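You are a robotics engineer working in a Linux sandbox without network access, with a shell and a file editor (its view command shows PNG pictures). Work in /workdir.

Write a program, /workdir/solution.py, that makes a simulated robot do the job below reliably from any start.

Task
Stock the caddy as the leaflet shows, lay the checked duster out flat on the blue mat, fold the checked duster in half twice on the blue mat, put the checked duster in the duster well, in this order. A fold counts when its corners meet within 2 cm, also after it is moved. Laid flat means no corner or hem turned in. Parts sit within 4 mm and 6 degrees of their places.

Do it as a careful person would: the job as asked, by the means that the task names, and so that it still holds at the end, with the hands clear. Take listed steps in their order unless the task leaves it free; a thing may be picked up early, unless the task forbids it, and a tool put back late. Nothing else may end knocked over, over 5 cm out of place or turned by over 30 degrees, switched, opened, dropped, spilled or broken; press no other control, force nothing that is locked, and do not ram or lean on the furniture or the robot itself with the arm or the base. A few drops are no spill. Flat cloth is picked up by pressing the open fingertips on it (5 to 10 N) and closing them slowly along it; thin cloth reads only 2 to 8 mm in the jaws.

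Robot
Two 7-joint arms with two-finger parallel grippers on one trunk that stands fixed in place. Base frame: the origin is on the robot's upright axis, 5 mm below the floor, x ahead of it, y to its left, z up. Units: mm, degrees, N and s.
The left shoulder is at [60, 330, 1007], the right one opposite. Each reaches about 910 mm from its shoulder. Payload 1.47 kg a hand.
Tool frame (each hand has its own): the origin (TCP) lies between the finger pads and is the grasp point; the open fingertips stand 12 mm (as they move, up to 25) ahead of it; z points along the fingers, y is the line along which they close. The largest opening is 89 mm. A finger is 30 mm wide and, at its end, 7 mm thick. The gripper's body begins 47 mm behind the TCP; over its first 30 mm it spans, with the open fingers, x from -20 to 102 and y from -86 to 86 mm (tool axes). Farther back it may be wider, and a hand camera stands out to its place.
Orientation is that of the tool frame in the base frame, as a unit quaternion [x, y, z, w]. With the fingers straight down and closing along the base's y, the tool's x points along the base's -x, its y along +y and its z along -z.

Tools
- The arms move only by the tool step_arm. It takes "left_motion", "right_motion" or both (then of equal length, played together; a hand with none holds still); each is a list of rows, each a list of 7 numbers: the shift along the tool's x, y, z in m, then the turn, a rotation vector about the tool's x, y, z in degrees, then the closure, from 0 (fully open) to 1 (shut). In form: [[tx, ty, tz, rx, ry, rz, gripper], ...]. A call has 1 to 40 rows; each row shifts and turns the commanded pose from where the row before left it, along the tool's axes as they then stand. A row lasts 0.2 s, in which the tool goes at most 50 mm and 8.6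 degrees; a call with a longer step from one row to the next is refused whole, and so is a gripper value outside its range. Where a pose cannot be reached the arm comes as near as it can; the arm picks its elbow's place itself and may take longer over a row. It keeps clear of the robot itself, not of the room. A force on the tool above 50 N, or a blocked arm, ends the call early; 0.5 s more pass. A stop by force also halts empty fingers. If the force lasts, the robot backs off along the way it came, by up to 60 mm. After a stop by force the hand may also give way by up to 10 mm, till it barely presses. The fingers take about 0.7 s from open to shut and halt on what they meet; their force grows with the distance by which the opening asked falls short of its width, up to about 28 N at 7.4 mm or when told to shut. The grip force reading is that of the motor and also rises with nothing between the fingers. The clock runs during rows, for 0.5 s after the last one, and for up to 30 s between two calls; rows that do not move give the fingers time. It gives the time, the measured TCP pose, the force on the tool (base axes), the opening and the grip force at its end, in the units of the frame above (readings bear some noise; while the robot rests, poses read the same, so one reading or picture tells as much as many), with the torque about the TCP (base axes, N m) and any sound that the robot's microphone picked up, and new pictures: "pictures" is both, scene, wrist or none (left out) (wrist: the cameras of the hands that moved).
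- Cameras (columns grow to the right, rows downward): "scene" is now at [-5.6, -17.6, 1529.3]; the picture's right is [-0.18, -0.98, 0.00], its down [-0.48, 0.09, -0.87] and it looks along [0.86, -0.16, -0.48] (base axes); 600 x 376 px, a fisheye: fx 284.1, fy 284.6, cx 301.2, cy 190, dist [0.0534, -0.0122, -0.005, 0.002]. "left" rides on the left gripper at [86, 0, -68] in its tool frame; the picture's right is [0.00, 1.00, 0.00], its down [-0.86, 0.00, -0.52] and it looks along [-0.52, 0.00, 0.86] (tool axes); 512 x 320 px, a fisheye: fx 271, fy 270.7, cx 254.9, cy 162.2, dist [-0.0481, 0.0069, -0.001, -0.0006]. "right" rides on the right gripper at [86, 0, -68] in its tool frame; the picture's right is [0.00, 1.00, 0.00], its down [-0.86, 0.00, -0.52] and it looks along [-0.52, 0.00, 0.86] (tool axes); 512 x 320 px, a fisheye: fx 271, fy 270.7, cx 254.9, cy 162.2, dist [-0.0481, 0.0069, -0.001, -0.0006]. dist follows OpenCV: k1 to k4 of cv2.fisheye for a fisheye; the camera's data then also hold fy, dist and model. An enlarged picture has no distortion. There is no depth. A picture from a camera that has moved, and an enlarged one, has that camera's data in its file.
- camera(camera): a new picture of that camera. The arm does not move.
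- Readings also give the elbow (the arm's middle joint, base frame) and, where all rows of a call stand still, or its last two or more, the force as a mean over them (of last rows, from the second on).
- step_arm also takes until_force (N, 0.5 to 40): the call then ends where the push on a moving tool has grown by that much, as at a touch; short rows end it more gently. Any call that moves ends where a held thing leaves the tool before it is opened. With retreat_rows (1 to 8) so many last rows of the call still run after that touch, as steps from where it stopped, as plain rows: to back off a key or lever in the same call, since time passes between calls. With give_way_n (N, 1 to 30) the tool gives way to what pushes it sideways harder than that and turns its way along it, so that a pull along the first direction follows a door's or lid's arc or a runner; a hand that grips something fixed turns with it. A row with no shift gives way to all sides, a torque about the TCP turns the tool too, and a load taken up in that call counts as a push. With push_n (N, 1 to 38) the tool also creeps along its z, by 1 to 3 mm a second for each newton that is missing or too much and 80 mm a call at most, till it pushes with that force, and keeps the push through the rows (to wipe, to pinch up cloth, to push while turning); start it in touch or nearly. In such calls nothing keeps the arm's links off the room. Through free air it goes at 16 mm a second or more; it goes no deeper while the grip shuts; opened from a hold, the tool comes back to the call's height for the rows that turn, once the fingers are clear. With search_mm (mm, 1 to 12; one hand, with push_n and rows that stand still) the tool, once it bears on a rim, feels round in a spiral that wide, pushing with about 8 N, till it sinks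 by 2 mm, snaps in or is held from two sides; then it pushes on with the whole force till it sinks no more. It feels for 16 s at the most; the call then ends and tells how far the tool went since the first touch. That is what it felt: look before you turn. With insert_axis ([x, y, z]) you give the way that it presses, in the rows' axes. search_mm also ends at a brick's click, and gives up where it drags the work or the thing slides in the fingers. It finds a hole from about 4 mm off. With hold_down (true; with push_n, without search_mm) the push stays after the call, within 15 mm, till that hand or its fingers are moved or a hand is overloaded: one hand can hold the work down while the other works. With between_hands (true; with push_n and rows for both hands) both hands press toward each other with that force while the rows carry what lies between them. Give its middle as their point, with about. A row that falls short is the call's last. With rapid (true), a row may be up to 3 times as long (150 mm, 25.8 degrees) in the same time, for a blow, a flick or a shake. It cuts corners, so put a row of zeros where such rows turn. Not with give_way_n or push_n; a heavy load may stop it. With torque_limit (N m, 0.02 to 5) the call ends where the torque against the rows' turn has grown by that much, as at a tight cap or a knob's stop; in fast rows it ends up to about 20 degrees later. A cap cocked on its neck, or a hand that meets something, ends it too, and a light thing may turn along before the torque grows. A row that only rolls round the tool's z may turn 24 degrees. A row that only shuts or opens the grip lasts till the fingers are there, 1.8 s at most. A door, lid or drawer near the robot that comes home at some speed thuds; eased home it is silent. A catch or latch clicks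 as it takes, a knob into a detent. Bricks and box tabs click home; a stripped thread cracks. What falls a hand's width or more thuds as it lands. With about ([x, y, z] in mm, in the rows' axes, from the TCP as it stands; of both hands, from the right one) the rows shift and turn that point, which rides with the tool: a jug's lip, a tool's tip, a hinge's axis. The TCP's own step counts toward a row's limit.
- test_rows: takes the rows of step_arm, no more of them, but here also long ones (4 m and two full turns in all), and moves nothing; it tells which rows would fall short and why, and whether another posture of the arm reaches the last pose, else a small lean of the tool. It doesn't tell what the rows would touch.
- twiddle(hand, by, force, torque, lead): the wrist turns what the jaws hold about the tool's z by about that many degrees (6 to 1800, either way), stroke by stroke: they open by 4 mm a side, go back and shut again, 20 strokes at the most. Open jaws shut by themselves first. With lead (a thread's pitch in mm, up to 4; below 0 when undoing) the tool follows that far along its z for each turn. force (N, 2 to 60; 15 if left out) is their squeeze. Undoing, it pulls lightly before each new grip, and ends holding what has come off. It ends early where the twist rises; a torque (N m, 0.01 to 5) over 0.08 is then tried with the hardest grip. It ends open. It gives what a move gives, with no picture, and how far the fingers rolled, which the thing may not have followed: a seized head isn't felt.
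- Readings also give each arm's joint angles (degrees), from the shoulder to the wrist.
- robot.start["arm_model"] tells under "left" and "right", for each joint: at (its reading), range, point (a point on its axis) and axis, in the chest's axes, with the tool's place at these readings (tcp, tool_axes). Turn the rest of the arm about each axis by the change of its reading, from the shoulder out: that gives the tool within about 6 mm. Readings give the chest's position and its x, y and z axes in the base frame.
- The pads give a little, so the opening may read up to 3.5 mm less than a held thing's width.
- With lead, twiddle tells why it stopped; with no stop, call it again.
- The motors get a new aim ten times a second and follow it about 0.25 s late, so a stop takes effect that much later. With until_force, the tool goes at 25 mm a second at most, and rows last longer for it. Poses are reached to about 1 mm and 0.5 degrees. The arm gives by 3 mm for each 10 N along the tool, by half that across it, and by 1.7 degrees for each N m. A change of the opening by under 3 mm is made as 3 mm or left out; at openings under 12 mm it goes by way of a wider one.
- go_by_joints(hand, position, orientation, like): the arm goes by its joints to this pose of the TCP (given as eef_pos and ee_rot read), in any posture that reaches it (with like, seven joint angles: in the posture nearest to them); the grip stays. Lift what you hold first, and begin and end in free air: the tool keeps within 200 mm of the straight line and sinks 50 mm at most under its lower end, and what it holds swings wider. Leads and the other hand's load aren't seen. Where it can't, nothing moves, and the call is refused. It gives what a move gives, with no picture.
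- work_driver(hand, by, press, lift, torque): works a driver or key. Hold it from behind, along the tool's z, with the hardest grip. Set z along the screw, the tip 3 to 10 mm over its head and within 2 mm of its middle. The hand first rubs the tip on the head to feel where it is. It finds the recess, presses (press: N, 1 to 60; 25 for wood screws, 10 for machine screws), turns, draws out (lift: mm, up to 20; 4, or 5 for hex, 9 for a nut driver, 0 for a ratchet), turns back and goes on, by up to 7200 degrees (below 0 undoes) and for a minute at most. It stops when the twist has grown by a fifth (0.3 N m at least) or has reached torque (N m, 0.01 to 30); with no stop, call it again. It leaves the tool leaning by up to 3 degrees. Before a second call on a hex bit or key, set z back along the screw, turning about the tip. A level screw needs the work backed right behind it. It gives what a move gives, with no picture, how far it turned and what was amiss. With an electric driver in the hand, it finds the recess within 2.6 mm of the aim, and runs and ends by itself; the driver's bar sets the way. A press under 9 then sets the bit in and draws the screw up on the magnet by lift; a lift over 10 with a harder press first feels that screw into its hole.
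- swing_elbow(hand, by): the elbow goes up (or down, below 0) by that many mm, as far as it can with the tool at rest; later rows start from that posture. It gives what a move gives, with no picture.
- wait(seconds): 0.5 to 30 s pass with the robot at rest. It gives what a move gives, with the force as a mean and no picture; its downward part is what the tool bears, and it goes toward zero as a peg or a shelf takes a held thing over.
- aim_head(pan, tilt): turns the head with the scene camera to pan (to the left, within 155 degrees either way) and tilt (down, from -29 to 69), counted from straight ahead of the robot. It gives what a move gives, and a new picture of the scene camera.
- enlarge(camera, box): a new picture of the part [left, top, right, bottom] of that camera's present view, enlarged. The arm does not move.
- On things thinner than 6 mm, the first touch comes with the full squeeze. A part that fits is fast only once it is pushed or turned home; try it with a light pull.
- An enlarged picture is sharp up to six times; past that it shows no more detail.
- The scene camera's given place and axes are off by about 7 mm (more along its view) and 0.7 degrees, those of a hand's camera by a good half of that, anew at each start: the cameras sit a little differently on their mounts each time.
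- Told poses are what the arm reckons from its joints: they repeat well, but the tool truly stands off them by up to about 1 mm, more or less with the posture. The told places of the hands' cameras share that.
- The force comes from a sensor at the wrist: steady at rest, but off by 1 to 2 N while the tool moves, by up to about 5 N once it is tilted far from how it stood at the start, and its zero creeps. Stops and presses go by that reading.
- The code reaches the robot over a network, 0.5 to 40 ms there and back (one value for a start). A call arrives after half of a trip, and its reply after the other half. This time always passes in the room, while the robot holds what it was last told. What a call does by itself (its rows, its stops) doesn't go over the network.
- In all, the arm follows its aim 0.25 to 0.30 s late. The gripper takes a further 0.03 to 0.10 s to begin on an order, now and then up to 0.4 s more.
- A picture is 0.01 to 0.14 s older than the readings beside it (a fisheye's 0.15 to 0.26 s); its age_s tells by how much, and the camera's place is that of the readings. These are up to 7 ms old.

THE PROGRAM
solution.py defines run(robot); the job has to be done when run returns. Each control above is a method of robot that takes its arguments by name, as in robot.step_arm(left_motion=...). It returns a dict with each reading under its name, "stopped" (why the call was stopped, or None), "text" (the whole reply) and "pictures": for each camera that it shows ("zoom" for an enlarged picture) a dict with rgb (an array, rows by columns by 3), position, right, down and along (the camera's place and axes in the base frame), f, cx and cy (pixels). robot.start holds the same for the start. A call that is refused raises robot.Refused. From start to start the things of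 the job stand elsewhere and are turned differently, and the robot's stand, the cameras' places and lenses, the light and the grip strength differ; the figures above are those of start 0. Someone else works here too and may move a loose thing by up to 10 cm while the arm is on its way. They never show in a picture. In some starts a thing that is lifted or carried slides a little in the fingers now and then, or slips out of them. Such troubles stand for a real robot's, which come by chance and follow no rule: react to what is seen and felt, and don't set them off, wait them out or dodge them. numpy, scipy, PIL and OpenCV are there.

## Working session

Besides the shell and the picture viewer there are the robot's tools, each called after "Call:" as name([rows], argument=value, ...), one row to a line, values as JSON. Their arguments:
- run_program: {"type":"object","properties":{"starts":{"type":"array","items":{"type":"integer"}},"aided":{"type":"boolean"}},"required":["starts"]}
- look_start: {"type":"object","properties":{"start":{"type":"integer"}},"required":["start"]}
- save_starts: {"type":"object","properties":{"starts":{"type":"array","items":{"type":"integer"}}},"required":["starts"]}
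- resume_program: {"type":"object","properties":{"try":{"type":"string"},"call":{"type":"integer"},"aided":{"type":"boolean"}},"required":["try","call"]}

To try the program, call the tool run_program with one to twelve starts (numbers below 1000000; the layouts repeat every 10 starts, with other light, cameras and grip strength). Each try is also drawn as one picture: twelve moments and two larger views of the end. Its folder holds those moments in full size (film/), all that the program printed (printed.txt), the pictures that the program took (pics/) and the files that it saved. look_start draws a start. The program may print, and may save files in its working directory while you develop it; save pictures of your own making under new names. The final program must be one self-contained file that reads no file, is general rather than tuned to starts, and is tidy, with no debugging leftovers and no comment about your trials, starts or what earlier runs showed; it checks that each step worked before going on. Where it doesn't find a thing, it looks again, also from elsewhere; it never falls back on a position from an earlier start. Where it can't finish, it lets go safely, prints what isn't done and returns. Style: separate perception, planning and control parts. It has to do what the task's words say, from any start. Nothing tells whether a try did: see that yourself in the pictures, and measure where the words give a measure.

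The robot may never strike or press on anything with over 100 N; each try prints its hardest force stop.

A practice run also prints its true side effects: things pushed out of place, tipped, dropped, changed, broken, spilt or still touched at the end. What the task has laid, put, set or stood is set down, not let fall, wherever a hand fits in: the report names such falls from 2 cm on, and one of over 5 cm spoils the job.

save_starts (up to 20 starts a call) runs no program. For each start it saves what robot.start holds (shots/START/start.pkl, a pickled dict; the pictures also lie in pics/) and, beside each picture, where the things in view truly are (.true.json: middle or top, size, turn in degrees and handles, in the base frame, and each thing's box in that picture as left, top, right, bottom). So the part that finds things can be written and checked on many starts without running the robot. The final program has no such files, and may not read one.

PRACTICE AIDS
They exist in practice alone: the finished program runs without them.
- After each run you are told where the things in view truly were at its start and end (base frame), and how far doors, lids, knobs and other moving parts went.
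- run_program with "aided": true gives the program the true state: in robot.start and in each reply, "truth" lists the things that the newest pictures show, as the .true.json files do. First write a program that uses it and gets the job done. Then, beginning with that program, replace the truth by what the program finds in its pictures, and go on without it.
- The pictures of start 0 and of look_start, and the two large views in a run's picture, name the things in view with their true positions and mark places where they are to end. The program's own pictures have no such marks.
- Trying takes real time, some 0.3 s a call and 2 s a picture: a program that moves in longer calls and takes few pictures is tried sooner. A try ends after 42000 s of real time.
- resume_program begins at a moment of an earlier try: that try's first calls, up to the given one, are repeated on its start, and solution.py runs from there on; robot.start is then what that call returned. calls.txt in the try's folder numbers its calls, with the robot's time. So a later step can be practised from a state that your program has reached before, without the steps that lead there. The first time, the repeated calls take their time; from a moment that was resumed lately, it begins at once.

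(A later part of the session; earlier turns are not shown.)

```bash
cd /workdir && cat src/p1_base.py src/p2_models.py
```

```text
"""Stock a blackboard caddy, then spread, fold and stow the checked duster.

Lengths are in mm and angles in degrees, in the robot's base frame unless said otherwise.
The file has five parts: models of the things, perception, planning, control and the job.
"""
import itertools
from dataclasses import dataclass, field

import cv2
import numpy as np
from scipy import ndimage
from scipy.spatial.transform import Rotation

# ======================================================================================
# Geometry and models of the things
# ======================================================================================

UP = np.array([0.0, 0.0, 1.0])
HANDS = ("left", "right")


class Trouble(Exception):
    """A step did not work out as planned."""


def vec(*values):
    return np.array(values, float)


def norm(v):
    return np.linalg.norm(v, axis=-1)


def unit(v):
    v = np.asarray(v, float)
    return v / np.maximum(norm(v), 1e-9)[..., None]


def wrap(angle, period=360.0):
    return (angle + period / 2) % period - period / 2


def heading(v):
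    return float(np.degrees(np.arctan2(v[1], v[0])))


def toward(angle):
    """The level unit vector with this heading."""
    return vec(np.cos(np.radians(angle)), np.sin(np.radians(angle)), 0)


def turn(rotvec):
    return cv2.Rodrigues(np.radians(np.asarray(rotvec, float)))[0]


def turn_z(angle):
    return turn([0, 0, angle])


def angle_between(a, b):
    """The angle between two rotation matrices."""
    return float(np.degrees(np.arccos(np.clip((np.trace(a.T @ b) - 1) / 2, -1, 1))))


class Pose:
    """A rigid frame: origin p and axes R (columns). Calling it maps points out of the frame."""

    def __init__(self, p=(0, 0, 0), R=None):
        self.p = np.array(p, float)
        self.R = np.eye(3) if R is None else np.array(R, float)

    def __call__(self, points):
        return np.asarray(points, float) @ self.R.T + self.p

    def __mul__(self, other):
        return Pose(self(other.p), self.R @ other.R)

    def local(self, points):
        return (np.asarray(points, float) - self.p) @ self.R

    def inverse(self):
        return Pose(-self.p @ self.R, self.R.T)

    def shifted(self, shift):
        return Pose(self.p + shift, self.R)

    def nudged(self, change):
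        """This frame after a shift and a turn (six numbers) along its own axes."""
        return self * Pose(change[:3], turn(change[3:]))

    def slid(self, change):
        """This frame after a shift along the base's axes and a turn about the vertical."""
        return Pose(self.p + change[:3], turn_z(change[3]) @ self.R)

    @property
    def yaw(self):
        return heading(self.R[:, 0])


@dataclass
class Box:
    pose: Pose
    size: np.ndarray
    kind: str = ""

    @staticmethod
    def spanning(xs, ys, zs, kind=""):
        span = np.array([xs, ys, zs], float)
        return Box(Pose(span.mean(1)), np.ptp(span, axis=1), kind)

    def placed(self, frame):
        return Box(frame * self.pose, self.size, self.kind)

    def corners(self):
        return self.pose(np.array(list(itertools.product((-0.5, 0.5), repeat=3))) * self.size)

    def distance(self, points):
        """Signed distance of points from the surface, negative inside."""
        out = np.abs(self.pose.local(points)) - self.size / 2
        return norm(np.maximum(out, 0)) + np.minimum(out.max(-1), 0)

    def hit(self, origin, rays):
        """How far each ray runs before it enters the box; infinite where it misses."""
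        start, way = self.pose.local(origin), rays @ self.pose.R
        way = np.where(np.abs(way) < 1e-9, 1e-9, way)
        a, b = (-self.size / 2 - start) / way, (self.size / 2 - start) / way
        enter, leave = np.minimum(a, b).max(-1), np.maximum(a, b).min(-1)
        return np.where((enter < leave) & (enter > 0), enter, np.inf)

    def edge_points(self, spacing):
        """Points along the twelve edges, and the edges' directions there."""
        points, directions = [], []
        for axis in range(3):
            count = max(1, int(self.size[axis] / spacing))
            for signs in itertools.product((-0.5, 0.5), repeat=2):
                row = np.tile(np.insert(signs, axis, 0.0), (count, 1))
                row[:, axis] = (np.arange(count) + 1) / (count + 1) - 0.5
                points.append(row * self.size)
                directions.append(np.tile(self.pose.R[:, axis], (count, 1)))
        return self.pose(np.vstack(points)), np.vstack(directions)


@dataclass
class Rim:
    """A level rectangle that shows as an edge: its inside (sign 1) or outside (-1) has the mark."""
    centre: tuple
    size: tuple
    mark: str
    sign: int = 1
    leeway: float = 0.03
    sides: tuple = ((0, -1), (1, -1), (1, 1), (0, 1))

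    def points(self):
        """Points along the sides, and the outward directions there."""
        points, outward = [], []
        for axis, side in self.sides:
            length = self.size[1 - axis]
            row = np.zeros((int(1.5 * np.sqrt(length)), 3))
            row[:, axis] = side * self.size[axis] / 2
            row[:, 1 - axis] = np.linspace(-1, 1, len(row)) * (length / 2 - 5)
            points.append(row + self.centre)
            outward.append(np.tile(side * np.eye(3)[axis], (len(row), 1)))
        return np.vstack(points), np.vstack(outward)


@dataclass
class Model:
    """A thing that lies level: its boxes, how much each of their colours tells, and its rims."""
    boxes: list
    weights: dict
    rims: list


def walls(centre, inner, thickness, height, kind):
    """The four walls round a rectangular pocket."""
    (x, y), a, b, t = centre, inner[0] / 2, inner[1] / 2, thickness
    return ([Box.spanning((x + s * a, x + s * (a + t)), (y - b - t, y + b + t), (0, height), kind) for s in (-1, 1)]
            + [Box.spanning((x - a, x + a), (y + s * b, y + s * (b + t)), (0, height), kind) for s in (-1, 1)])


# Colours after white balance: hue, its spread, least and most saturation.
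COLOURS = {
    "green": (150, 48, 0.10, 1.2),
    "mat": (215, 32, 0.28, 1.2),
    "blue": (208, 24, 0.35, 1.2),
    "pink": (335, 22, 0.22, 0.72),
    "yellow": (54, 14, 0.55, 1.2),
    "white": (0, 360, -1.0, 0.20),
    "red": (2, 20, 0.58, 1.2),
    "wood": (28, 18, 0.28, 0.80),
    "duster": (35, 40, 0.30, 1.2),
}
MOUNT_DEVIATION = (5, 5, 5, 0.6, 0.6, 0.6)

# The caddy's frame lies in the middle of the duster well's floor, x away from the robot, y to the sockets.
SOCKETS = {"blue": (76, 214.5), "pink": (24, 214.5), "yellow": (-28, 214.5), "white": (-80, 214.5)}
TRAY, BORE = (43, 138), (-68, 137)
WELL_SIZE, WELL_HEIGHT, SOCKET_HEIGHT, TRAY_HEIGHT, BORE_HEIGHT = 212, 29.6, 23.3, 12, 30
BOARD_LEVEL, TABLE_LEVEL = -5, -16
CADDY = [Box.spanning((-111, 111), (-111, 253), (BOARD_LEVEL, 0), "green"),
         Box(Pose([*BORE, BORE_HEIGHT / 2]), vec(35.5, 35.5, BORE_HEIGHT), "green"),
         *walls((0, 0), (WELL_SIZE, WELL_SIZE), 5, WELL_HEIGHT, "green"),
         *walls(TRAY, (112, 38), 3.5, TRAY_HEIGHT, "green"),
         *(wall for colour, at in SOCKETS.items() for wall in walls(at, (26.2, 60.2), 3.6, SOCKET_HEIGHT, colour))]
CADDY_RIMS = [Rim((0, 0, WELL_HEIGHT), (222, 222), "green"), Rim((*BORE, BORE_HEIGHT), (35.5, 35.5), "bright"),
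              *(Rim((*at, SOCKET_HEIGHT), size, "bright", sign) for at in SOCKETS.values()
                for size, sign in (((33.4, 67.4), 1), ((26.2, 60.2), -1)))]
MAT_SIZE = vec(380, 480)
CADDY_MODEL = Model(CADDY, {"green": 1, "blue": 2, "pink": 2, "yellow": 2}, CADDY_RIMS)
# The mat's far end is left out, because the leaflet may stand on it.
MAT_MODEL = Model([Box.spanning((-190, 100), (-240, 240), (-0.1, 0), "mat"), Box.spanning((100, 125), (-260, 260), (-0.1, 0))],
                  {"mat": 1}, [Rim((0, 0, 0), MAT_SIZE, "mat", leeway=0, sides=Rim.sides[:3])])
# The board under the caddy, with the chalk holder's stand and the cleats that the cartons come between.
BOARD = Box.spanning((-218, 122), (-179, 321), (TABLE_LEVEL, BOARD_LEVEL))
STAND = Box.spanning((-37, -1), (-173, -137), (BOARD_LEVEL, 19))
CLEATS = [Box(Pose([x, y, -1]), vec(7, 34, 8)) for x in (-189, -156) for y in (14, 102, 190, 278)]


@dataclass
class Part:
    """A box-shaped part. Its frame lies in its middle with z up; mark is its dark label or felt."""
    name: str
    colour: str
    size: np.ndarray
    place: tuple
    mouth: float
    mark: Box = None
    rounding: float = 0.0
    seat_turns = (0, 180)

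    def box(self, pose):
        return Box(pose, self.size)

    def seat(self, caddy, yaw=0):
        return caddy * Pose([*self.place, self.size[2] / 2], turn_z(yaw))

    def contour(self, pose, eye):
        """Points and directions of the edges that face the eye."""
        box = Box(pose, self.size - self.rounding)
        points, directions = box.edge_points(4)
        seen = box.hit(eye, unit(points - eye)) > norm(points - eye) - 0.3
        return points[seen], directions[seen]

    def skin(self, pose, eye):
        """Points on the faces that turn to the eye, in the part's frame, weighted by their apparent area."""
        points, weights = [], []
        for axis, side in itertools.product(range(3), (-1, 1)):
            spans = [np.linspace(3 - s / 2, s / 2 - 3, int(s / 4)) for s in self.size]
            spans[axis] = [side * self.size[axis] / 2]
            face = np.array(list(itertools.product(*spans)))
            points.append(face)
            weights.append(side * unit(pose.local(eye) - face)[:, axis])
        points, weights = np.vstack(points), np.concatenate(weights)
        return points[weights > 0.12], weights[weights > 0.12]

    def lookalikes(self, pose):
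        """The poses in which the part fills the same space."""
        turns = Rotation.create_group("O").as_matrix().round()
        return [pose * Pose(R=R) for R in turns if np.allclose(np.abs(R) @ self.size, self.size)]


class Rod(Part):
    """The chalk holder: a round red body with a white stick of chalk at its upper end."""
    seat_turns = tuple(range(0, 360, 15))
    profile = ((-52, 27, 38, 38.1, 52), (8, 8, 6.2, 4.9, 4.9))

    def contour(self, pose, eye):
        axis = pose.R[:, 2]
        side = unit(np.cross(axis, pose.p - eye))
        away = np.cross(side, axis) * np.sign(axis @ (eye - pose.p))
        heights = np.r_[np.arange(-48, 36, 4.0), 43, 46, 49]
        radii = np.interp(heights, *self.profile)
        points = [pose.p + np.outer(heights, axis) + s * np.outer(radii, side) for s in (-1, 1)]
        directions = [np.tile(axis, (2 * len(heights), 1))]
        arc = np.radians(np.linspace(-55, 55, 7))
        for height, radius in ((51.5, 4.6), (-51.5, -7.7)):
            points.append(pose.p + height * axis + radius * (np.outer(np.cos(arc), away) + np.outer(np.sin(arc), side)))
            directions.append(np.outer(np.cos(arc), side) - np.outer(np.sin(arc), away))
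        return np.vstack(points), np.vstack(directions)

    def skin(self, pose, eye):
        facing = heading(pose.local(eye))
        points = [8 * toward(facing + a) + z * UP for a in (-35, 0, 35) for z in range(-48, 30, 4)]
        return np.array(points), np.ones(len(points))

    def lookalikes(self, pose):
        return [pose]


CARTON_LABEL = Box.spanning((-13, 13), (-23, 23), (12, 35))
# In the order of the leaflet's steps; within a step the farther place comes first.
PARTS = [*(Part(f"{colour} carton", colour, vec(24, 58, 85), at, SOCKET_HEIGHT, CARTON_LABEL)
           for colour, at in SOCKETS.items()),
         Part("board rubber", "wood", vec(110, 36, 36), TRAY, TRAY_HEIGHT,
              Box.spanning((-56, 56), (-19, 19), (-19, -7)), rounding=1.0),
         Rod("chalk holder", "red", vec(16, 16, 104), BORE, BORE_HEIGHT)]

# The duster is square, with eight red lines each way; its hems run half a check outside the last lines.
DUSTER_SIZE = 300.0
CHECK = DUSTER_SIZE / 8

MAX_OPENING = 89.0


def fingertip_lead(opening):
    """How far the fingertips stand ahead of the TCP."""
    return float(np.interp(opening, (0, 25, 45, 70, 89), (25, 24.5, 22.5, 18, 12)))


def hand_boxes(opening):
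    """A hand's shape in its tool frame: the two fingers first, the camera last."""
    tip, gap = fingertip_lead(opening), opening / 2
    boxes = [Box.spanning((-15, 15), (s * gap, s * (gap + 11)), (tip - 38, tip)) for s in (-1, 1)]
    for s in (-1, 1):
        boxes += [Box.spanning((-14, 14), (s * (gap - 2), s * (gap + 19)), (tip - 50, tip - 38)),
                  Box.spanning((-12, 12), (s * (gap - 10), s * (gap + 33)), (tip - 64, tip - 50)),
                  Box.spanning((-8, 8), (0, s * (gap + 44)), (tip - 95, tip - 64))]
    return boxes + [Box.spanning((-23, 23), (-50, 50), (-90, -45)), Box.spanning((-38, 38), (-48, 48), (-250, -90)),
                    Box.spanning((-56, -30), (-18, 18), (-117, -75)), Box.spanning((66, 107), (-18, 18), (-97, -57))]
```

```bash
cd /workdir && cat src/p3_see.py
```

```text
# ======================================================================================
# Perception: pictures, edges and model fitting
# ======================================================================================

def told_pose(picture):
    axes = np.array([picture["right"], picture["down"], picture["along"]], float).T
    return Pose(picture["position"], Rotation.from_matrix(axes).as_matrix())


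def fisheye_pixel(lens, local):
    """Where a point in the camera's frame shows in its whole (fisheye) picture."""
    off_axis = np.arctan2(norm(local[:2]), local[2])
    radius = lens["f"] * off_axis * np.polyval([*lens.get("dist", [])[::-1], 1], off_axis ** 2)
    return vec(lens["cx"], lens["cy"]) + radius * unit(local[:2])


class View:
    """An enlarged (pinhole) picture with its camera's pose, corrected for the mounting error."""

    def __init__(self, picture, mount=np.zeros(6), white=np.ones(3), screens=()):
        self.raw = picture["rgb"].astype(np.float32)
        self.told = told_pose(picture)
        self.f, self.centre = picture["f"], vec(picture["cx"], picture["cy"])
        self.screens = list(screens)
        self.correct(mount)
        self.balance(white)

    def correct(self, mount):
        self.pose = self.told.nudged(mount)

    def balance(self, white):
        self.rgb = self.raw / np.asarray(white, np.float32)
        hsv = cv2.cvtColor(cv2.GaussianBlur(self.rgb, (0, 0), 0.8), cv2.COLOR_RGB2HSV)
        self.hue, self.saturation, self.value = cv2.split(hsv)
        self.likenesses = {}

    def project(self, points):
        local = self.pose.local(points)
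        return self.centre + self.f * local[..., :2] / np.maximum(local[..., 2:], 1.0)

    def rays(self, pixels):
        flat = (np.asarray(pixels, float) - self.centre) / self.f
        return unit(np.concatenate([flat, np.ones_like(flat[..., :1])], -1) @ self.pose.R.T)

    def on_level(self, pixels, z):
        """Where the rays through these pixels meet the level z."""
        rays = self.rays(pixels)
        return self.pose.p + rays * ((z - self.pose.p[2]) / np.minimum(rays[..., 2:], -1e-3))

    def within(self, pixels, margin=3):
        limit = vec(*self.raw.shape[1::-1]) - 1 - margin
        return np.all((pixels > margin) & (pixels < limit), -1)

    def scale_at(self, points):
        """Pixels per mm."""
        return self.f / np.maximum(self.pose.local(points)[..., 2], 1.0)

    def sees(self, points, boxes=()):
        """Which points lie in the picture, hidden neither by the boxes nor by the hands."""
        offset = points - self.pose.p
        rays, reach = unit(offset), norm(offset)
        seen = self.within(self.project(points))
        for box in [*boxes, *self.screens]:
            seen &= box.hit(self.pose.p, rays) > reach - 0.5
        return seen

    def plan(self, image, frame, half, step):
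        """The image drawn onto the x-y plane of frame: rows run along x and columns along y."""
        shape = (2 * np.asarray(half) / step).astype(int) + 1
        basis = np.column_stack([frame.R[:, 1] * step, frame.R[:, 0] * step,
                                 frame([-half[0], -half[1], 0]) - self.pose.p])
        lens = np.array([[self.f, 0, self.centre[0]], [0, self.f, self.centre[1]], [0, 0, 1]])
        return cv2.warpPerspective(np.asarray(image, np.float32), lens @ self.pose.R.T @ basis,
                                   (int(shape[1]), int(shape[0])), flags=cv2.INTER_LINEAR | cv2.WARP_INVERSE_MAP)

    def likeness(self, colour):
        """How well each pixel matches a named colour, from 0 to 1."""
        if colour not in self.likenesses:
            hue, spread, low, high = COLOURS[colour]
            fit = np.minimum.reduce([(spread - np.abs(wrap(self.hue - hue))) / 6, (self.saturation - low) / 0.06,
                                     (high - self.saturation) / 0.06, (self.value - 8) / 6])
            self.likenesses[colour] = np.clip(0.5 + fit, 0, 1).astype(np.float32)
        return self.likenesses[colour]


def sample(image, pixels):
    """Interpolated values of an image at pixel positions of any shape."""
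    pixels = np.asarray(pixels, np.float32)
    flat = pixels.reshape(-1, 2)
    padded = np.zeros((len(flat) // 1024 + 1, 1024, 2), np.float32)
    padded.reshape(-1, 2)[:len(flat)] = flat
    values = cv2.remap(image, padded, None, cv2.INTER_LINEAR, borderMode=cv2.BORDER_REPLICATE)
    return values.reshape(-1, *image.shape[2:])[:len(flat)].reshape(pixels.shape[:-1] + image.shape[2:])


def white_point(view):
    """The camera's colour cast, taken from the bright, nearly grey surfaces in view."""
    pixels = cv2.GaussianBlur(view.raw, (0, 0), 2).reshape(-1, 3)
    darkest = pixels.min(1)
    grey = (darkest > 0.62 * pixels.max(1)) & (pixels.max(1) < 250)
    if grey.sum() < 500:
        return np.ones(3)
    bright = pixels[grey & (darkest > 0.7 * np.percentile(darkest[grey], 98))]
    return np.median(bright / bright.mean(1, keepdims=True), axis=0)


def edge_normals(view, points, directions):
    pixels = view.project(points)
    along = unit(view.project(points + directions) - pixels)
    return pixels, np.stack([-along[:, 1], along[:, 0]], -1)


def find_edges(view, pixels, normals, reach, inside=None, leeway=0.0):
    """Searches up to reach pixels along each normal for a colour step; gives its place and contrast.

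    With inside, a likeness picture, steps count by how far that likeness falls along the normal, plus leeway.
    """
    if len(pixels) == 0:
        return pixels, np.zeros(0)
    steps = np.arange(-np.ceil(reach) - 2, np.ceil(reach) + 2.1, 0.5)
    line = pixels[:, None] + steps[None, :, None] * normals[:, None]
    side = normals[:, None, ::-1] * [1, -1]
    profile = np.mean([sample(view.rgb, line + k * side) for k in (-2, -1, 0, 1, 2)], axis=0)
    slope = 2 * norm(ndimage.gaussian_filter1d(profile, 1.4, axis=1, order=1, mode="nearest"))
    peak = (slope >= np.roll(slope, 1, 1)) & (slope > np.roll(slope, -1, 1)) & (np.abs(steps) <= reach)
    score = np.sqrt(slope) * peak * np.exp(-0.7 * (steps / reach) ** 2)
    if inside is not None:
        like = sample(inside, line)
        score *= np.clip(np.roll(like, 4, 1) - np.roll(like, -4, 1), 0.0, 0.5) + leeway
    rows, best = np.arange(len(pixels)), np.clip(score.argmax(1), 1, len(steps) - 2)
    before, at, after = (slope[rows, best + k] for k in (-1, 0, 1))
    offset = steps[best] + np.clip(0.25 * (before - after) / np.minimum(before - 2 * at + after, -1e-6), -0.5, 0.5)
    contrast = (score[rows, best] > 0) * at / (norm(profile[rows, best]) + 40)
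    return pixels + offset[:, None] * normals, contrast


def solve(residuals, start, prior, scale, rounds=3):
    """Robust Gauss-Newton steps; each parameter is held near zero with its prior deviation."""
    x, hold = np.array(start, float), 1 / np.asarray(prior, float) ** 2
    for _ in range(rounds):
        r = residuals(x)
        slopes = np.stack([(residuals(x + 0.01 * e) - r) / 0.01 for e in np.eye(len(x))], -1)
        weighted = slopes.T / (1 + (r / scale) ** 2) ** 2
        x -= np.linalg.solve(weighted @ slopes + np.diag(hold), weighted @ r + hold * x)
    return x


class Outline:
    """Where the rims of a model were found in a view."""

    def __init__(self, view, frame, rims, reach, others=()):
        parts, self.expected = [], 0
        for rim in rims:
            points, outward = rim.points()
            seen = view.sees(frame(points), others)
            points, outward = points[seen], outward[seen]
            pixels, normals = edge_normals(view, frame(points), np.cross(outward, UP) @ frame.R.T)
            normals *= np.sign(np.sum(normals * (view.project(frame(points + outward)) - pixels), -1))[:, None]
            inside = np.log(view.value + 10) if rim.mark == "bright" else view.likeness(rim.mark)
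            found, contrast = find_edges(view, pixels, normals * rim.sign, reach, inside, rim.leeway)
            parts.append([part[contrast > 0.025] for part in (points, found, normals)])
            self.expected += len(points)
        self.view = view
        self.points, self.found, self.normals = map(np.vstack, zip(*parts))

    def misses(self, frame):
        return np.sum((self.view.project(frame(self.points)) - self.found) * self.normals, -1)

    def support(self, frame):
        """The share of the expected border that lies where the model puts it."""
        return float(np.sum(np.abs(self.misses(frame)) < 1.2)) / max(self.expected, 30)


def model_template(boxes, weights, ray, step):
    """How the boxes look along ray, drawn onto their frame's x-y plane: the borders of each weighted colour."""
    shadows = [(box.corners() - np.outer(box.corners()[:, 2], ray / ray[2]))[:, :2] for box in boxes]
    low, high = np.vstack(shadows).min(0) - 18, np.vstack(shadows).max(0) + 18
    owner = np.full(((high - low) / step).astype(int), -1, np.int16)
    for k in sorted(range(len(boxes)), key=lambda k: (boxes[k].pose.p[2] > 0, -boxes[k].pose.p @ ray)):
        cv2.fillConvexPoly(owner, cv2.convexHull((16 * (shadows[k] - low)[:, ::-1] / step).astype(np.int32)), k, shift=4)
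    kinds = np.array([box.kind for box in boxes] + ["ground"])[owner]
    layers = np.dstack([(kinds == colour) * np.float32(weight) for colour, weight in weights.items()])
    return (layers - ndimage.gaussian_filter(layers, (3, 3, 0))) * (kinds != "")[..., None], low


def match_model(view, model, around, half, heights, yaws):
    """The level frame near around at which the model best matches the view's patches of colour."""
    step, best = 3.0, (-np.inf, None)
    template, low = model_template(model.boxes, model.weights, -around.local(view.pose.p), step)
    patches = np.dstack([2 * view.likeness(colour) - 1 for colour in model.weights])
    for height, yaw in itertools.product(heights, yaws):
        frame = around.slid(vec(0, 0, height, yaw))
        scores = cv2.matchTemplate(view.plan(patches, frame, half, step), template, cv2.TM_CCORR)
        _, score, _, (column, row) = cv2.minMaxLoc(scores)
        if score > best[0]:
            best = score, frame * Pose([row * step - half[0] - low[0], column * step - half[1] - low[1], 0])
    return best[1]


def fit_model(view, frame, rims, reaches, prior=(30, 30, 30, 5), others=()):
    """Refines a level frame on one view's edges; gives it with its support."""
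    change = np.zeros(4)
    for reach in reaches:
        outline = Outline(view, frame.slid(change), rims, reach, others)
        change = solve(lambda x: outline.misses(frame.slid(x)), change, prior, reach / 1.5)
    return frame.slid(change), outline.support(frame.slid(change))


def locate_model(view, model, around, heights, yaws):
    """A model's frame as one view puts it: matched by colour, then fitted to the edges from several starts."""
    guess = match_model(view, model, around, (290, 360), heights, yaws)
    fits = []
    for shift in itertools.product((0, -5, 5), repeat=2):
        fits.append(fit_model(view, guess.slid(vec(*shift, 0, 0)), model.rims, (5, 3, 2) if any(shift) else (8, 5, 3, 2)))
        if fits[-1][1] > 0.85:
            break
    return max(fits, key=lambda fit: fit[1])


def fit_sights(views, models, seen_frames, frames, frame_prior):
    """Fits a camera's mounting error and a common shift of the frames; gives both, and their support.

    Each view shows a model that is presumed at its frame, and that this view alone puts at its seen frame.
    """
    def misses(x, outlines):
        for view in views:
            view.correct(x[:6])
        return np.concatenate([o.misses(frame.slid(x[6:])) for o, frame in zip(outlines, frames) if o])

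    alone = [Outline(view, seen, model.rims, 2) for view, seen, model in zip(views, seen_frames, models)]
    prior, results = (*MOUNT_DEVIATION, *frame_prior), []
    for doubted in (None, *alone):
        x, outlines = np.zeros(10), [None if outline is doubted else outline for outline in alone]
        for scale in (100, 8, 3):
            x = solve(lambda y: misses(y, outlines), x, prior, scale)
        for reach in (4, 3, 2, 2):
            misses(x, outlines)
            outlines = [Outline(v, frame.slid(x[6:]), m.rims, reach) for v, frame, m in zip(views, frames, models)]
            x = solve(lambda y: misses(y, outlines), x, prior, reach - 0.5)
        misses(x, outlines)
        results.append((x[:6], x[6:], min(o.support(frame.slid(x[6:])) for o, frame in zip(outlines, frames))))
        if results[-1][2] > 0.85:
            break
    return max(results, key=lambda result: result[2])


def calibrate(views, model, around, height_range):
    """A hand camera's mounting error, a model's frame and the support for both, from views in several postures."""
    fits = [locate_model(view, model, around, range(-height_range, height_range + 1, 8), (-2, 0, 2)) for view in views]
    best = max(fits, key=lambda fit: fit[1])[0]
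    frame = best if height_range else Pose([*best.p[:2], around.p[2]], best.R)
    mount, change, support = fit_sights(views, [model] * len(views), [seen for seen, _ in fits], [frame] * len(views),
                                        (30, 30, height_range + 0.05, 5))
    return mount, frame.slid(change), support


def fit_mount(views, models, frames):
    """A camera's mounting error and its support, from views of models at known frames."""
    seen = [locate_model(*sight, (-12, 0, 12), (-1, 0, 1))[0] for sight in zip(views, models, frames)]
    mount, _, support = fit_sights(views, models, seen, frames, (0.01,) * 4)
    return mount, support
```

```bash
cd /workdir && cat src/p4_parts.py src/p5_cloth.py src/p6_plan.py
```

```text
# ======================================================================================
# Perception: the parts
# ======================================================================================

def fit_part(part, views, pose_of, prior, others, reaches):
    """Fits pose_of(x) to the edges in the views, searching within each of reaches (mm) in turn."""
    x = np.zeros(len(prior))
    for reach in reaches:
        pose, marks = pose_of(x), []
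        for view in views:
            points, directions = part.contour(pose, view.pose.p)
            seen = view.sees(points, others)
            pixels, normals = edge_normals(view, points[seen], directions[seen])
            scale = view.scale_at(pose.p)
            found, contrast = find_edges(view, pixels, normals, max(2.0, reach * scale))
            clear = contrast > 0.015
            marks.append((view, pose.local(points[seen][clear]), found[clear], normals[clear] / np.sqrt(scale)))

        def misses(y):
            moved = pose_of(y)
            return np.concatenate([np.sum((v.project(moved(p)) - f) * n, -1) for v, p, f, n in marks])

        x = solve(misses, x, prior, max(1.2, reach), rounds=2)
    return pose_of(x)


def colour_match(part, view, pose, others):
    """How much of the part's skin shows its colour, and how much darker its mark is (None if hidden)."""
    local, weights = part.skin(pose, view.pose.p)
    weights = weights * view.sees(pose(local), others)
    pixels = view.project(pose(local))
    marked = part.mark.distance(local) < 0 if part.mark else np.zeros(len(local), bool)
    if weights[~marked].sum() < 8:
        return 0.0, None
    fill = np.average(sample(view.likeness(part.colour), pixels), weights=weights * ~marked)
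    if weights[marked].sum() < 4:
        return fill, None
    value = sample(view.value, pixels)
    return fill, 1 - np.percentile(value[marked & (weights > 0)], 40) / (np.median(value[~marked & (weights > 0)]) + 1)


def edge_match(part, view, pose, others):
    """The share of the part's visible edges that the picture shows."""
    points, directions = part.contour(pose, view.pose.p)
    seen = view.sees(points, others)
    pixels, normals = edge_normals(view, points[seen], directions[seen])
    slack = max(1.2, (0.7 + part.rounding / 2) * view.scale_at(pose.p))
    found, contrast = find_edges(view, pixels, normals, 2 * slack)
    shown = np.clip(contrast / 0.015 - 0.7, 0, 1) * (norm(found - pixels) < slack)
    return shown.sum() / max(len(pixels), 0.35 * len(points))


def judge_part(part, views, pose, others, like=None):
    """Picks the way up that the part's mark shows, and scores the pose from 0 to 1."""
    def looks(option):
        matches = [colour_match(part, view, option, others) for view in views]
        darker = [d for _, d in matches if d is not None]
        return np.mean([f for f, _ in matches]) * (np.interp(np.mean(darker), (0.1, 0.6), (0.5, 1)) if darker else 0.9)

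    def preference(option):
        if like is None:
            return 0.06 * option.R[2, 2]
        return 0.1 * option.R[:, 2] @ like.R[:, 2] + 0.01 * option.R[:, 0] @ like.R[:, 0]

    colour, pose = max(((looks(o), o) for o in part.lookalikes(pose)), key=lambda c: c[0] + preference(c[1]))
    return colour * np.mean([edge_match(part, view, pose, others) for view in views]), pose


def find_rectangles(view, colour, centre, half, size, count):
    """The likeliest level rectangles of this size and colour in the plane through centre, with their scores."""
    step, found = 2.0, []
    rows, columns = np.round(np.asarray(size) / step).astype(int)
    smooth = cv2.GaussianBlur(view.rgb, (0, 0), max(0.8, 0.8 * float(view.scale_at(centre))))
    picture = np.dstack([np.log(smooth + 15), view.likeness(colour)])
    for yaw in range(0, 180, 6):
        frame = Pose(centre, turn_z(yaw))
        plan = view.plan(picture, frame, (half, half), step)
        across, along = (norm(cv2.Sobel(plan[..., :3], cv2.CV_32F, *order)) for order in ((0, 1), (1, 0)))
        ends = cv2.blur(np.clip(2 * (across - along), 0, 1), (columns - 2, 1)) + 0.08
        sides = cv2.blur(np.clip(2 * (along - across), 0, 1), (1, rows - 2)) + 0.08
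        score = (np.roll(ends, rows // 2, 0) * np.roll(ends, rows // 2 - rows, 0) * np.roll(sides, columns // 2, 1)
                 * np.roll(sides, columns // 2 - columns, 1) * cv2.blur(plan[..., 3], (columns - 2, rows - 2)) ** 3)
        for _ in range(count):
            _, top, _, (column, row) = cv2.minMaxLoc(score)
            found.append((top ** 0.25, frame * Pose([row * step - half, column * step - half, 0])))
            cv2.circle(score, (column, row), 6, 0, -1)
    kept = []
    for score, frame in sorted(found, key=lambda f: -f[0]):
        if len(kept) < count and score > 0.25 and all(norm(frame.p - other.p) > 10 for _, other in kept):
            kept.append((score, frame))
    return kept


def box_guesses(part, view, caddy, centre, half):
    """Poses in which a box-shaped part might rest near centre, found by its top face."""
    guesses = []
    for up in {size: axis for axis, size in enumerate(part.size)}.values():
        R = np.roll(np.eye(3), 2 - up, axis=0)
        size = R @ part.size
        for level in (TABLE_LEVEL, BOARD_LEVEL):
            top = vec(centre[0], centre[1], caddy.p[2] + level + size[2])
            for score, frame in find_rectangles(view, part.colour, top, half, size[:2], 3):
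                guesses.append((score, frame * Pose([0, 0, -size[2] / 2], R)))
    return [pose for _, pose in sorted(guesses, key=lambda g: -g[0])[:8]]


def rod_guesses(part, view, caddy):
    """Poses in which the holder might stand or lie, found by the ends of the red patches."""
    count, labels, stats, _ = cv2.connectedComponentsWithStats((view.likeness(part.colour) > 0.5).astype(np.uint8))
    guesses = []
    for label in sorted(range(1, count), key=lambda k: -stats[k, cv2.CC_STAT_AREA])[:8]:
        pixels = np.argwhere(labels == label)[:, ::-1].astype(float)
        middle = pixels.mean(0)
        if not 120 < len(pixels) / view.scale_at(view.on_level(middle, caddy.p[2] + 30)) ** 2 < 4000:
            continue
        way = np.linalg.svd(pixels - middle, full_matrices=False)[2][0]
        ends = middle + np.outer(np.percentile((pixels - middle) @ way, (1, 99)), way)
        for (tip, butt), level in itertools.product((ends, ends[::-1]), (TABLE_LEVEL, BOARD_LEVEL)):
            z = caddy.p[2] + level
            guesses.append(Pose(view.on_level(tip, z + 90) - 38 * UP))
            neck, axis = view.on_level(tip, z + 8), unit(view.on_level(tip, z + 8) - view.on_level(butt, z + 8))
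            guesses.append(Pose(neck - 38 * axis, np.column_stack([UP, np.cross(axis, UP), axis])))
    return guesses


def follow_part(part, views, pose, others):
    """Refines a pose that is already near the truth; gives its score and the pose."""
    fitted = fit_part(part, views, pose.nudged, (2, 2, 2, 1, 1, 1), others, (4, 2.5, 1.5, 1))
    return judge_part(part, views, fitted, others, like=pose)


def search_part(part, view, caddy, centre, half, others):
    """Looks for a part in any resting pose within half of centre; gives the best score and pose."""
    rod = isinstance(part, Rod)
    results = [(0.0, None)]
    for guess in rod_guesses(part, view, caddy) if rod else box_guesses(part, view, caddy, centre, half):
        longest = guess.R[:, part.size.argmax()]
        standing = abs(longest[2]) > 0.9
        for tilt in (0,) if standing else (0, -12, 12):
            start = Pose(guess.p, turn(tilt * np.cross(longest, UP)) @ guess.R)
            give = 2.0 if tilt else 0.3
            pose = fit_part(part, [view], lambda x: Pose(start.p + x[:3], turn(x[3:]) @ start.R),
                            (5, 5, 0.5, give, give, 5), others, (5, 3, 2, 1))
            score, pose = judge_part(part, [view], pose, others)
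            results.append((score - 0.012 * abs(gap_below(part, pose, caddy)) - 0.02 * bool(tilt), pose))
    return max(results, key=lambda r: r[0])


def gap_below(part, pose, caddy):
    """How far the part would hover above the table, the board or the caddy's floor."""
    points = caddy.local(part.box(pose).edge_points(5)[0])
    ground = np.full(len(points), float(TABLE_LEVEL))
    for box in (BOARD, CADDY[0]):
        over = np.all(np.abs(box.pose.local(points))[:, :2] < box.size[:2] / 2, -1)
        ground[over] = box.pose.p[2] + box.size[2] / 2
    return float((points[:, 2] - ground).min())


def held_part(part, view, tool, hold, others):
    """Where a part sits in the jaws (in the tool's frame), which may differ from hold by a slip along the pads."""
    results = []
    for slip in itertools.product((0, -7, 7), (0, 8), (0, -9, 9)):
        def pose_of(x):
            return tool * Pose(x[:3] + [slip[0], 0, slip[1]], turn(x[3:] + [0, slip[2], 0])) * hold

        pose = fit_part(part, [view], pose_of, (3, 0.3, 3, 0.2, 2, 0.2), others, (4, 2.5, 1.5, 1, 0.7))
        results.append((edge_match(part, view, pose, others) * colour_match(part, view, pose, others)[0], pose))
        if results[-1][0] > 0.75:
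            break
    score, pose = max(results, key=lambda r: r[0])
    return score, tool.inverse() * pose



# ======================================================================================
# Perception: the duster
# ======================================================================================

@dataclass
class Tip:
    """A pointed place of the duster's outline, the directions of the sides that leave it, and
    how well the checks there match those of one of the cloth's own corners."""
    index: int
    p: np.ndarray
    onward: np.ndarray
    backward: np.ndarray
    trueness: float = 0.0

    @property
    def inward(self):
        return unit(np.cross(UP, self.onward - self.backward))

    @property
    def angle(self):
        return (heading(self.backward) - heading(self.onward)) % 360


class Silhouette:
    """The duster as a view shows it on a level plane, drawn with one pixel per mm."""
    HALF = vec(300, 330)

    def __init__(self, view, frame):
        self.view, self.frame = view, frame
        self.rgb = view.plan(view.rgb, frame, self.HALF, 1.0)
        red, green, blue = cv2.split(cv2.GaussianBlur(self.rgb, (0, 0), 0.9))
        xs, ys = np.indices(red.shape) - self.HALF[:, None, None]
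        warm = (red - blue > 0.25 * (red + blue) + 3) & (np.abs(xs) < MAT_SIZE[0] / 2 + 8) & (np.abs(ys) < MAT_SIZE[1] / 2 + 6)
        warm = cv2.morphologyEx(warm.astype(np.uint8), cv2.MORPH_OPEN, np.ones((3, 3), np.uint8))
        contours = cv2.findContours(warm, cv2.RETR_EXTERNAL, cv2.CHAIN_APPROX_NONE)[0]
        contour = max(contours, key=cv2.contourArea, default=np.zeros((1, 1, 2), np.int32))
        self.area = cv2.contourArea(contour)
        self.mask = cv2.drawContours(np.zeros_like(warm), [contour], -1, 1, -1)
        self.outline = self.points_at(even_loop(contour[:, 0].astype(float)))
        self.lines = red_lines(green / (red + 1), self.mask)

    def points_at(self, pixels):
        return self.frame(np.insert(pixels[..., ::-1] - self.HALF, 2, 0, axis=-1))

    def pixels_at(self, points):
        return (self.frame.local(points)[..., :2] + self.HALF)[..., ::-1]

    def stretch(self, first, last):
        return self.outline[np.arange(first, last) % len(self.outline)]

    def tips(self, arm=22):
        """The places where the outline turns outward by more than 35 degrees."""
        ahead, behind = (unit(np.roll(self.outline, -k, 0) - self.outline) for k in (arm, -arm))
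        bend = np.degrees(np.arctan2(np.cross(-behind, ahead)[:, 2], np.sum(-behind * ahead, -1)))
        peaks = np.flatnonzero((bend > 35) & (bend == ndimage.maximum_filter1d(bend, 2 * arm, mode="wrap")))
        return [self.tip_at(int(index)) for index in peaks]

    def tip_at(self, index):
        onward, backward = (unit(self.stretch(index + s * 32 - 8, index + s * 32 + 8).mean(0)
                                 - self.stretch(index + s * 9 - 4, index + s * 9 + 4).mean(0)) for s in (1, -1))
        tip = Tip(index, self.outline[index], onward, backward)
        tip.p = tip.p - 1.5 * tip.inward
        if 50 < tip.angle < 130:
            tip.trueness = self.corner_match(tip)
        return tip

    def corner_match(self, tip):
        """The correlation of the red lines near a tip with those near a corner of the cloth."""
        steps = np.arange(-1.0, 46)
        patch = sample(self.lines, self.pixels_at(tip.p + steps[:, None, None] * tip.onward + steps[:, None] * tip.backward))
        line = np.exp(-0.5 * ((steps[5:-5] - CHECK / 2) / 2.2) ** 2).astype(np.float32)
        along = cv2.matchTemplate(patch, np.tile(line, (len(line), 1)), cv2.TM_CCOEFF_NORMED)[5].max()
        across = cv2.matchTemplate(patch.T.copy(), np.tile(line, (len(line), 1)), cv2.TM_CCOEFF_NORMED)[5].max()
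        return float(np.sqrt(2 * max(along, 0) * max(across, 0)))


def even_loop(pixels):
    """A closed contour, smoothed and spaced by one pixel; it runs anticlockwise as seen from above."""
    smooth = ndimage.gaussian_filter1d(pixels, 1.5, axis=0, mode="wrap")
    if cv2.contourArea(smooth.astype(np.float32), oriented=True) > 0:
        smooth = smooth[::-1]
    closed = np.vstack([smooth, smooth[:1]])
    along = np.r_[0, np.cumsum(norm(np.diff(closed, axis=0)))]
    return np.stack([np.interp(np.arange(max(along[-1], 1)), along, values) for values in closed.T], -1)


def red_lines(greenness, mask):
    """How much redder than their surroundings the cloth's pixels are."""
    inner = cv2.erode(mask, np.ones((5, 5), np.uint8)).astype(np.float32)
    around = cv2.GaussianBlur(greenness * inner, (0, 0), 5) / (cv2.GaussianBlur(inner, (0, 0), 5) + 1e-3)
    return cv2.GaussianBlur((around - greenness) * inner, (0, 0), 1)


# ======================================================================================
# Planning: what the arms can reach
# ======================================================================================

SHOULDERS = {"left": vec(60, 330, 1007), "right": vec(60, -330, 1007)}
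FINGERS_DOWN = np.diag([1.0, -1.0, -1.0])


def leaning(lean):
    """The turn that leans downward fingers toward the level vector lean, by its length."""
    return turn([lean[1], -lean[0], 0])


def tool_pose(p, yaw=0.0, lean=(0, 0)):
    """A tool pose whose camera side points along yaw."""
    return Pose(p, leaning(lean) @ turn_z(yaw) @ FINGERS_DOWN)


def azimuth(hand, point):
    return heading(point - SHOULDERS[hand])


def tool_coordinates(hand, pose, roll=0.0):
    """Position, yaw and lean of a tool pose, with the yaw that needs the wrist's roll nearest to roll."""
    along = pose.R[:, 2]
    lean = np.degrees(np.arccos(np.clip(-along[2], -1, 1))) * unit(along[:2])
    middle = azimuth(hand, pose.p) + roll
    return np.r_[pose.p, middle + wrap(heading(leaning(-lean) @ pose.R[:, 0]) - middle), lean]


def wrist_roll(hand, pose):
    return tool_coordinates(hand, pose)[3] - azimuth(hand, pose.p)


def wrist_place(hand, pose):
    along = pose.R[:, 2]
    flange = pose.p - 247 * along
    inward = SHOULDERS[hand] - flange
    return flange + 76 * unit(inward - (inward @ along) * along)


def spare_reach(hand, pose):
    """How much farther the arm could stretch at this tool pose; negative if it is out of reach."""
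    return 640 - float(norm(wrist_place(hand, pose) - SHOULDERS[hand]))


def reachable(hand, pose):
    return spare_reach(hand, pose) >= 0 and abs(wrist_roll(hand, pose)) <= 145


def within_reach(hand, pose):
    """The pose, leaned away from the shoulder by as little as brings it within reach."""
    for lean in range(0, 80, 2):
        leaned = Pose(pose.p, leaning(lean * toward(azimuth(hand, pose.p))) @ pose.R)
        if spare_reach(hand, leaned) >= 0:
            break
    return leaned


PARKED = {"left": tool_pose([330, 620, 1100]), "right": tool_pose([330, -560, 1100])}
```

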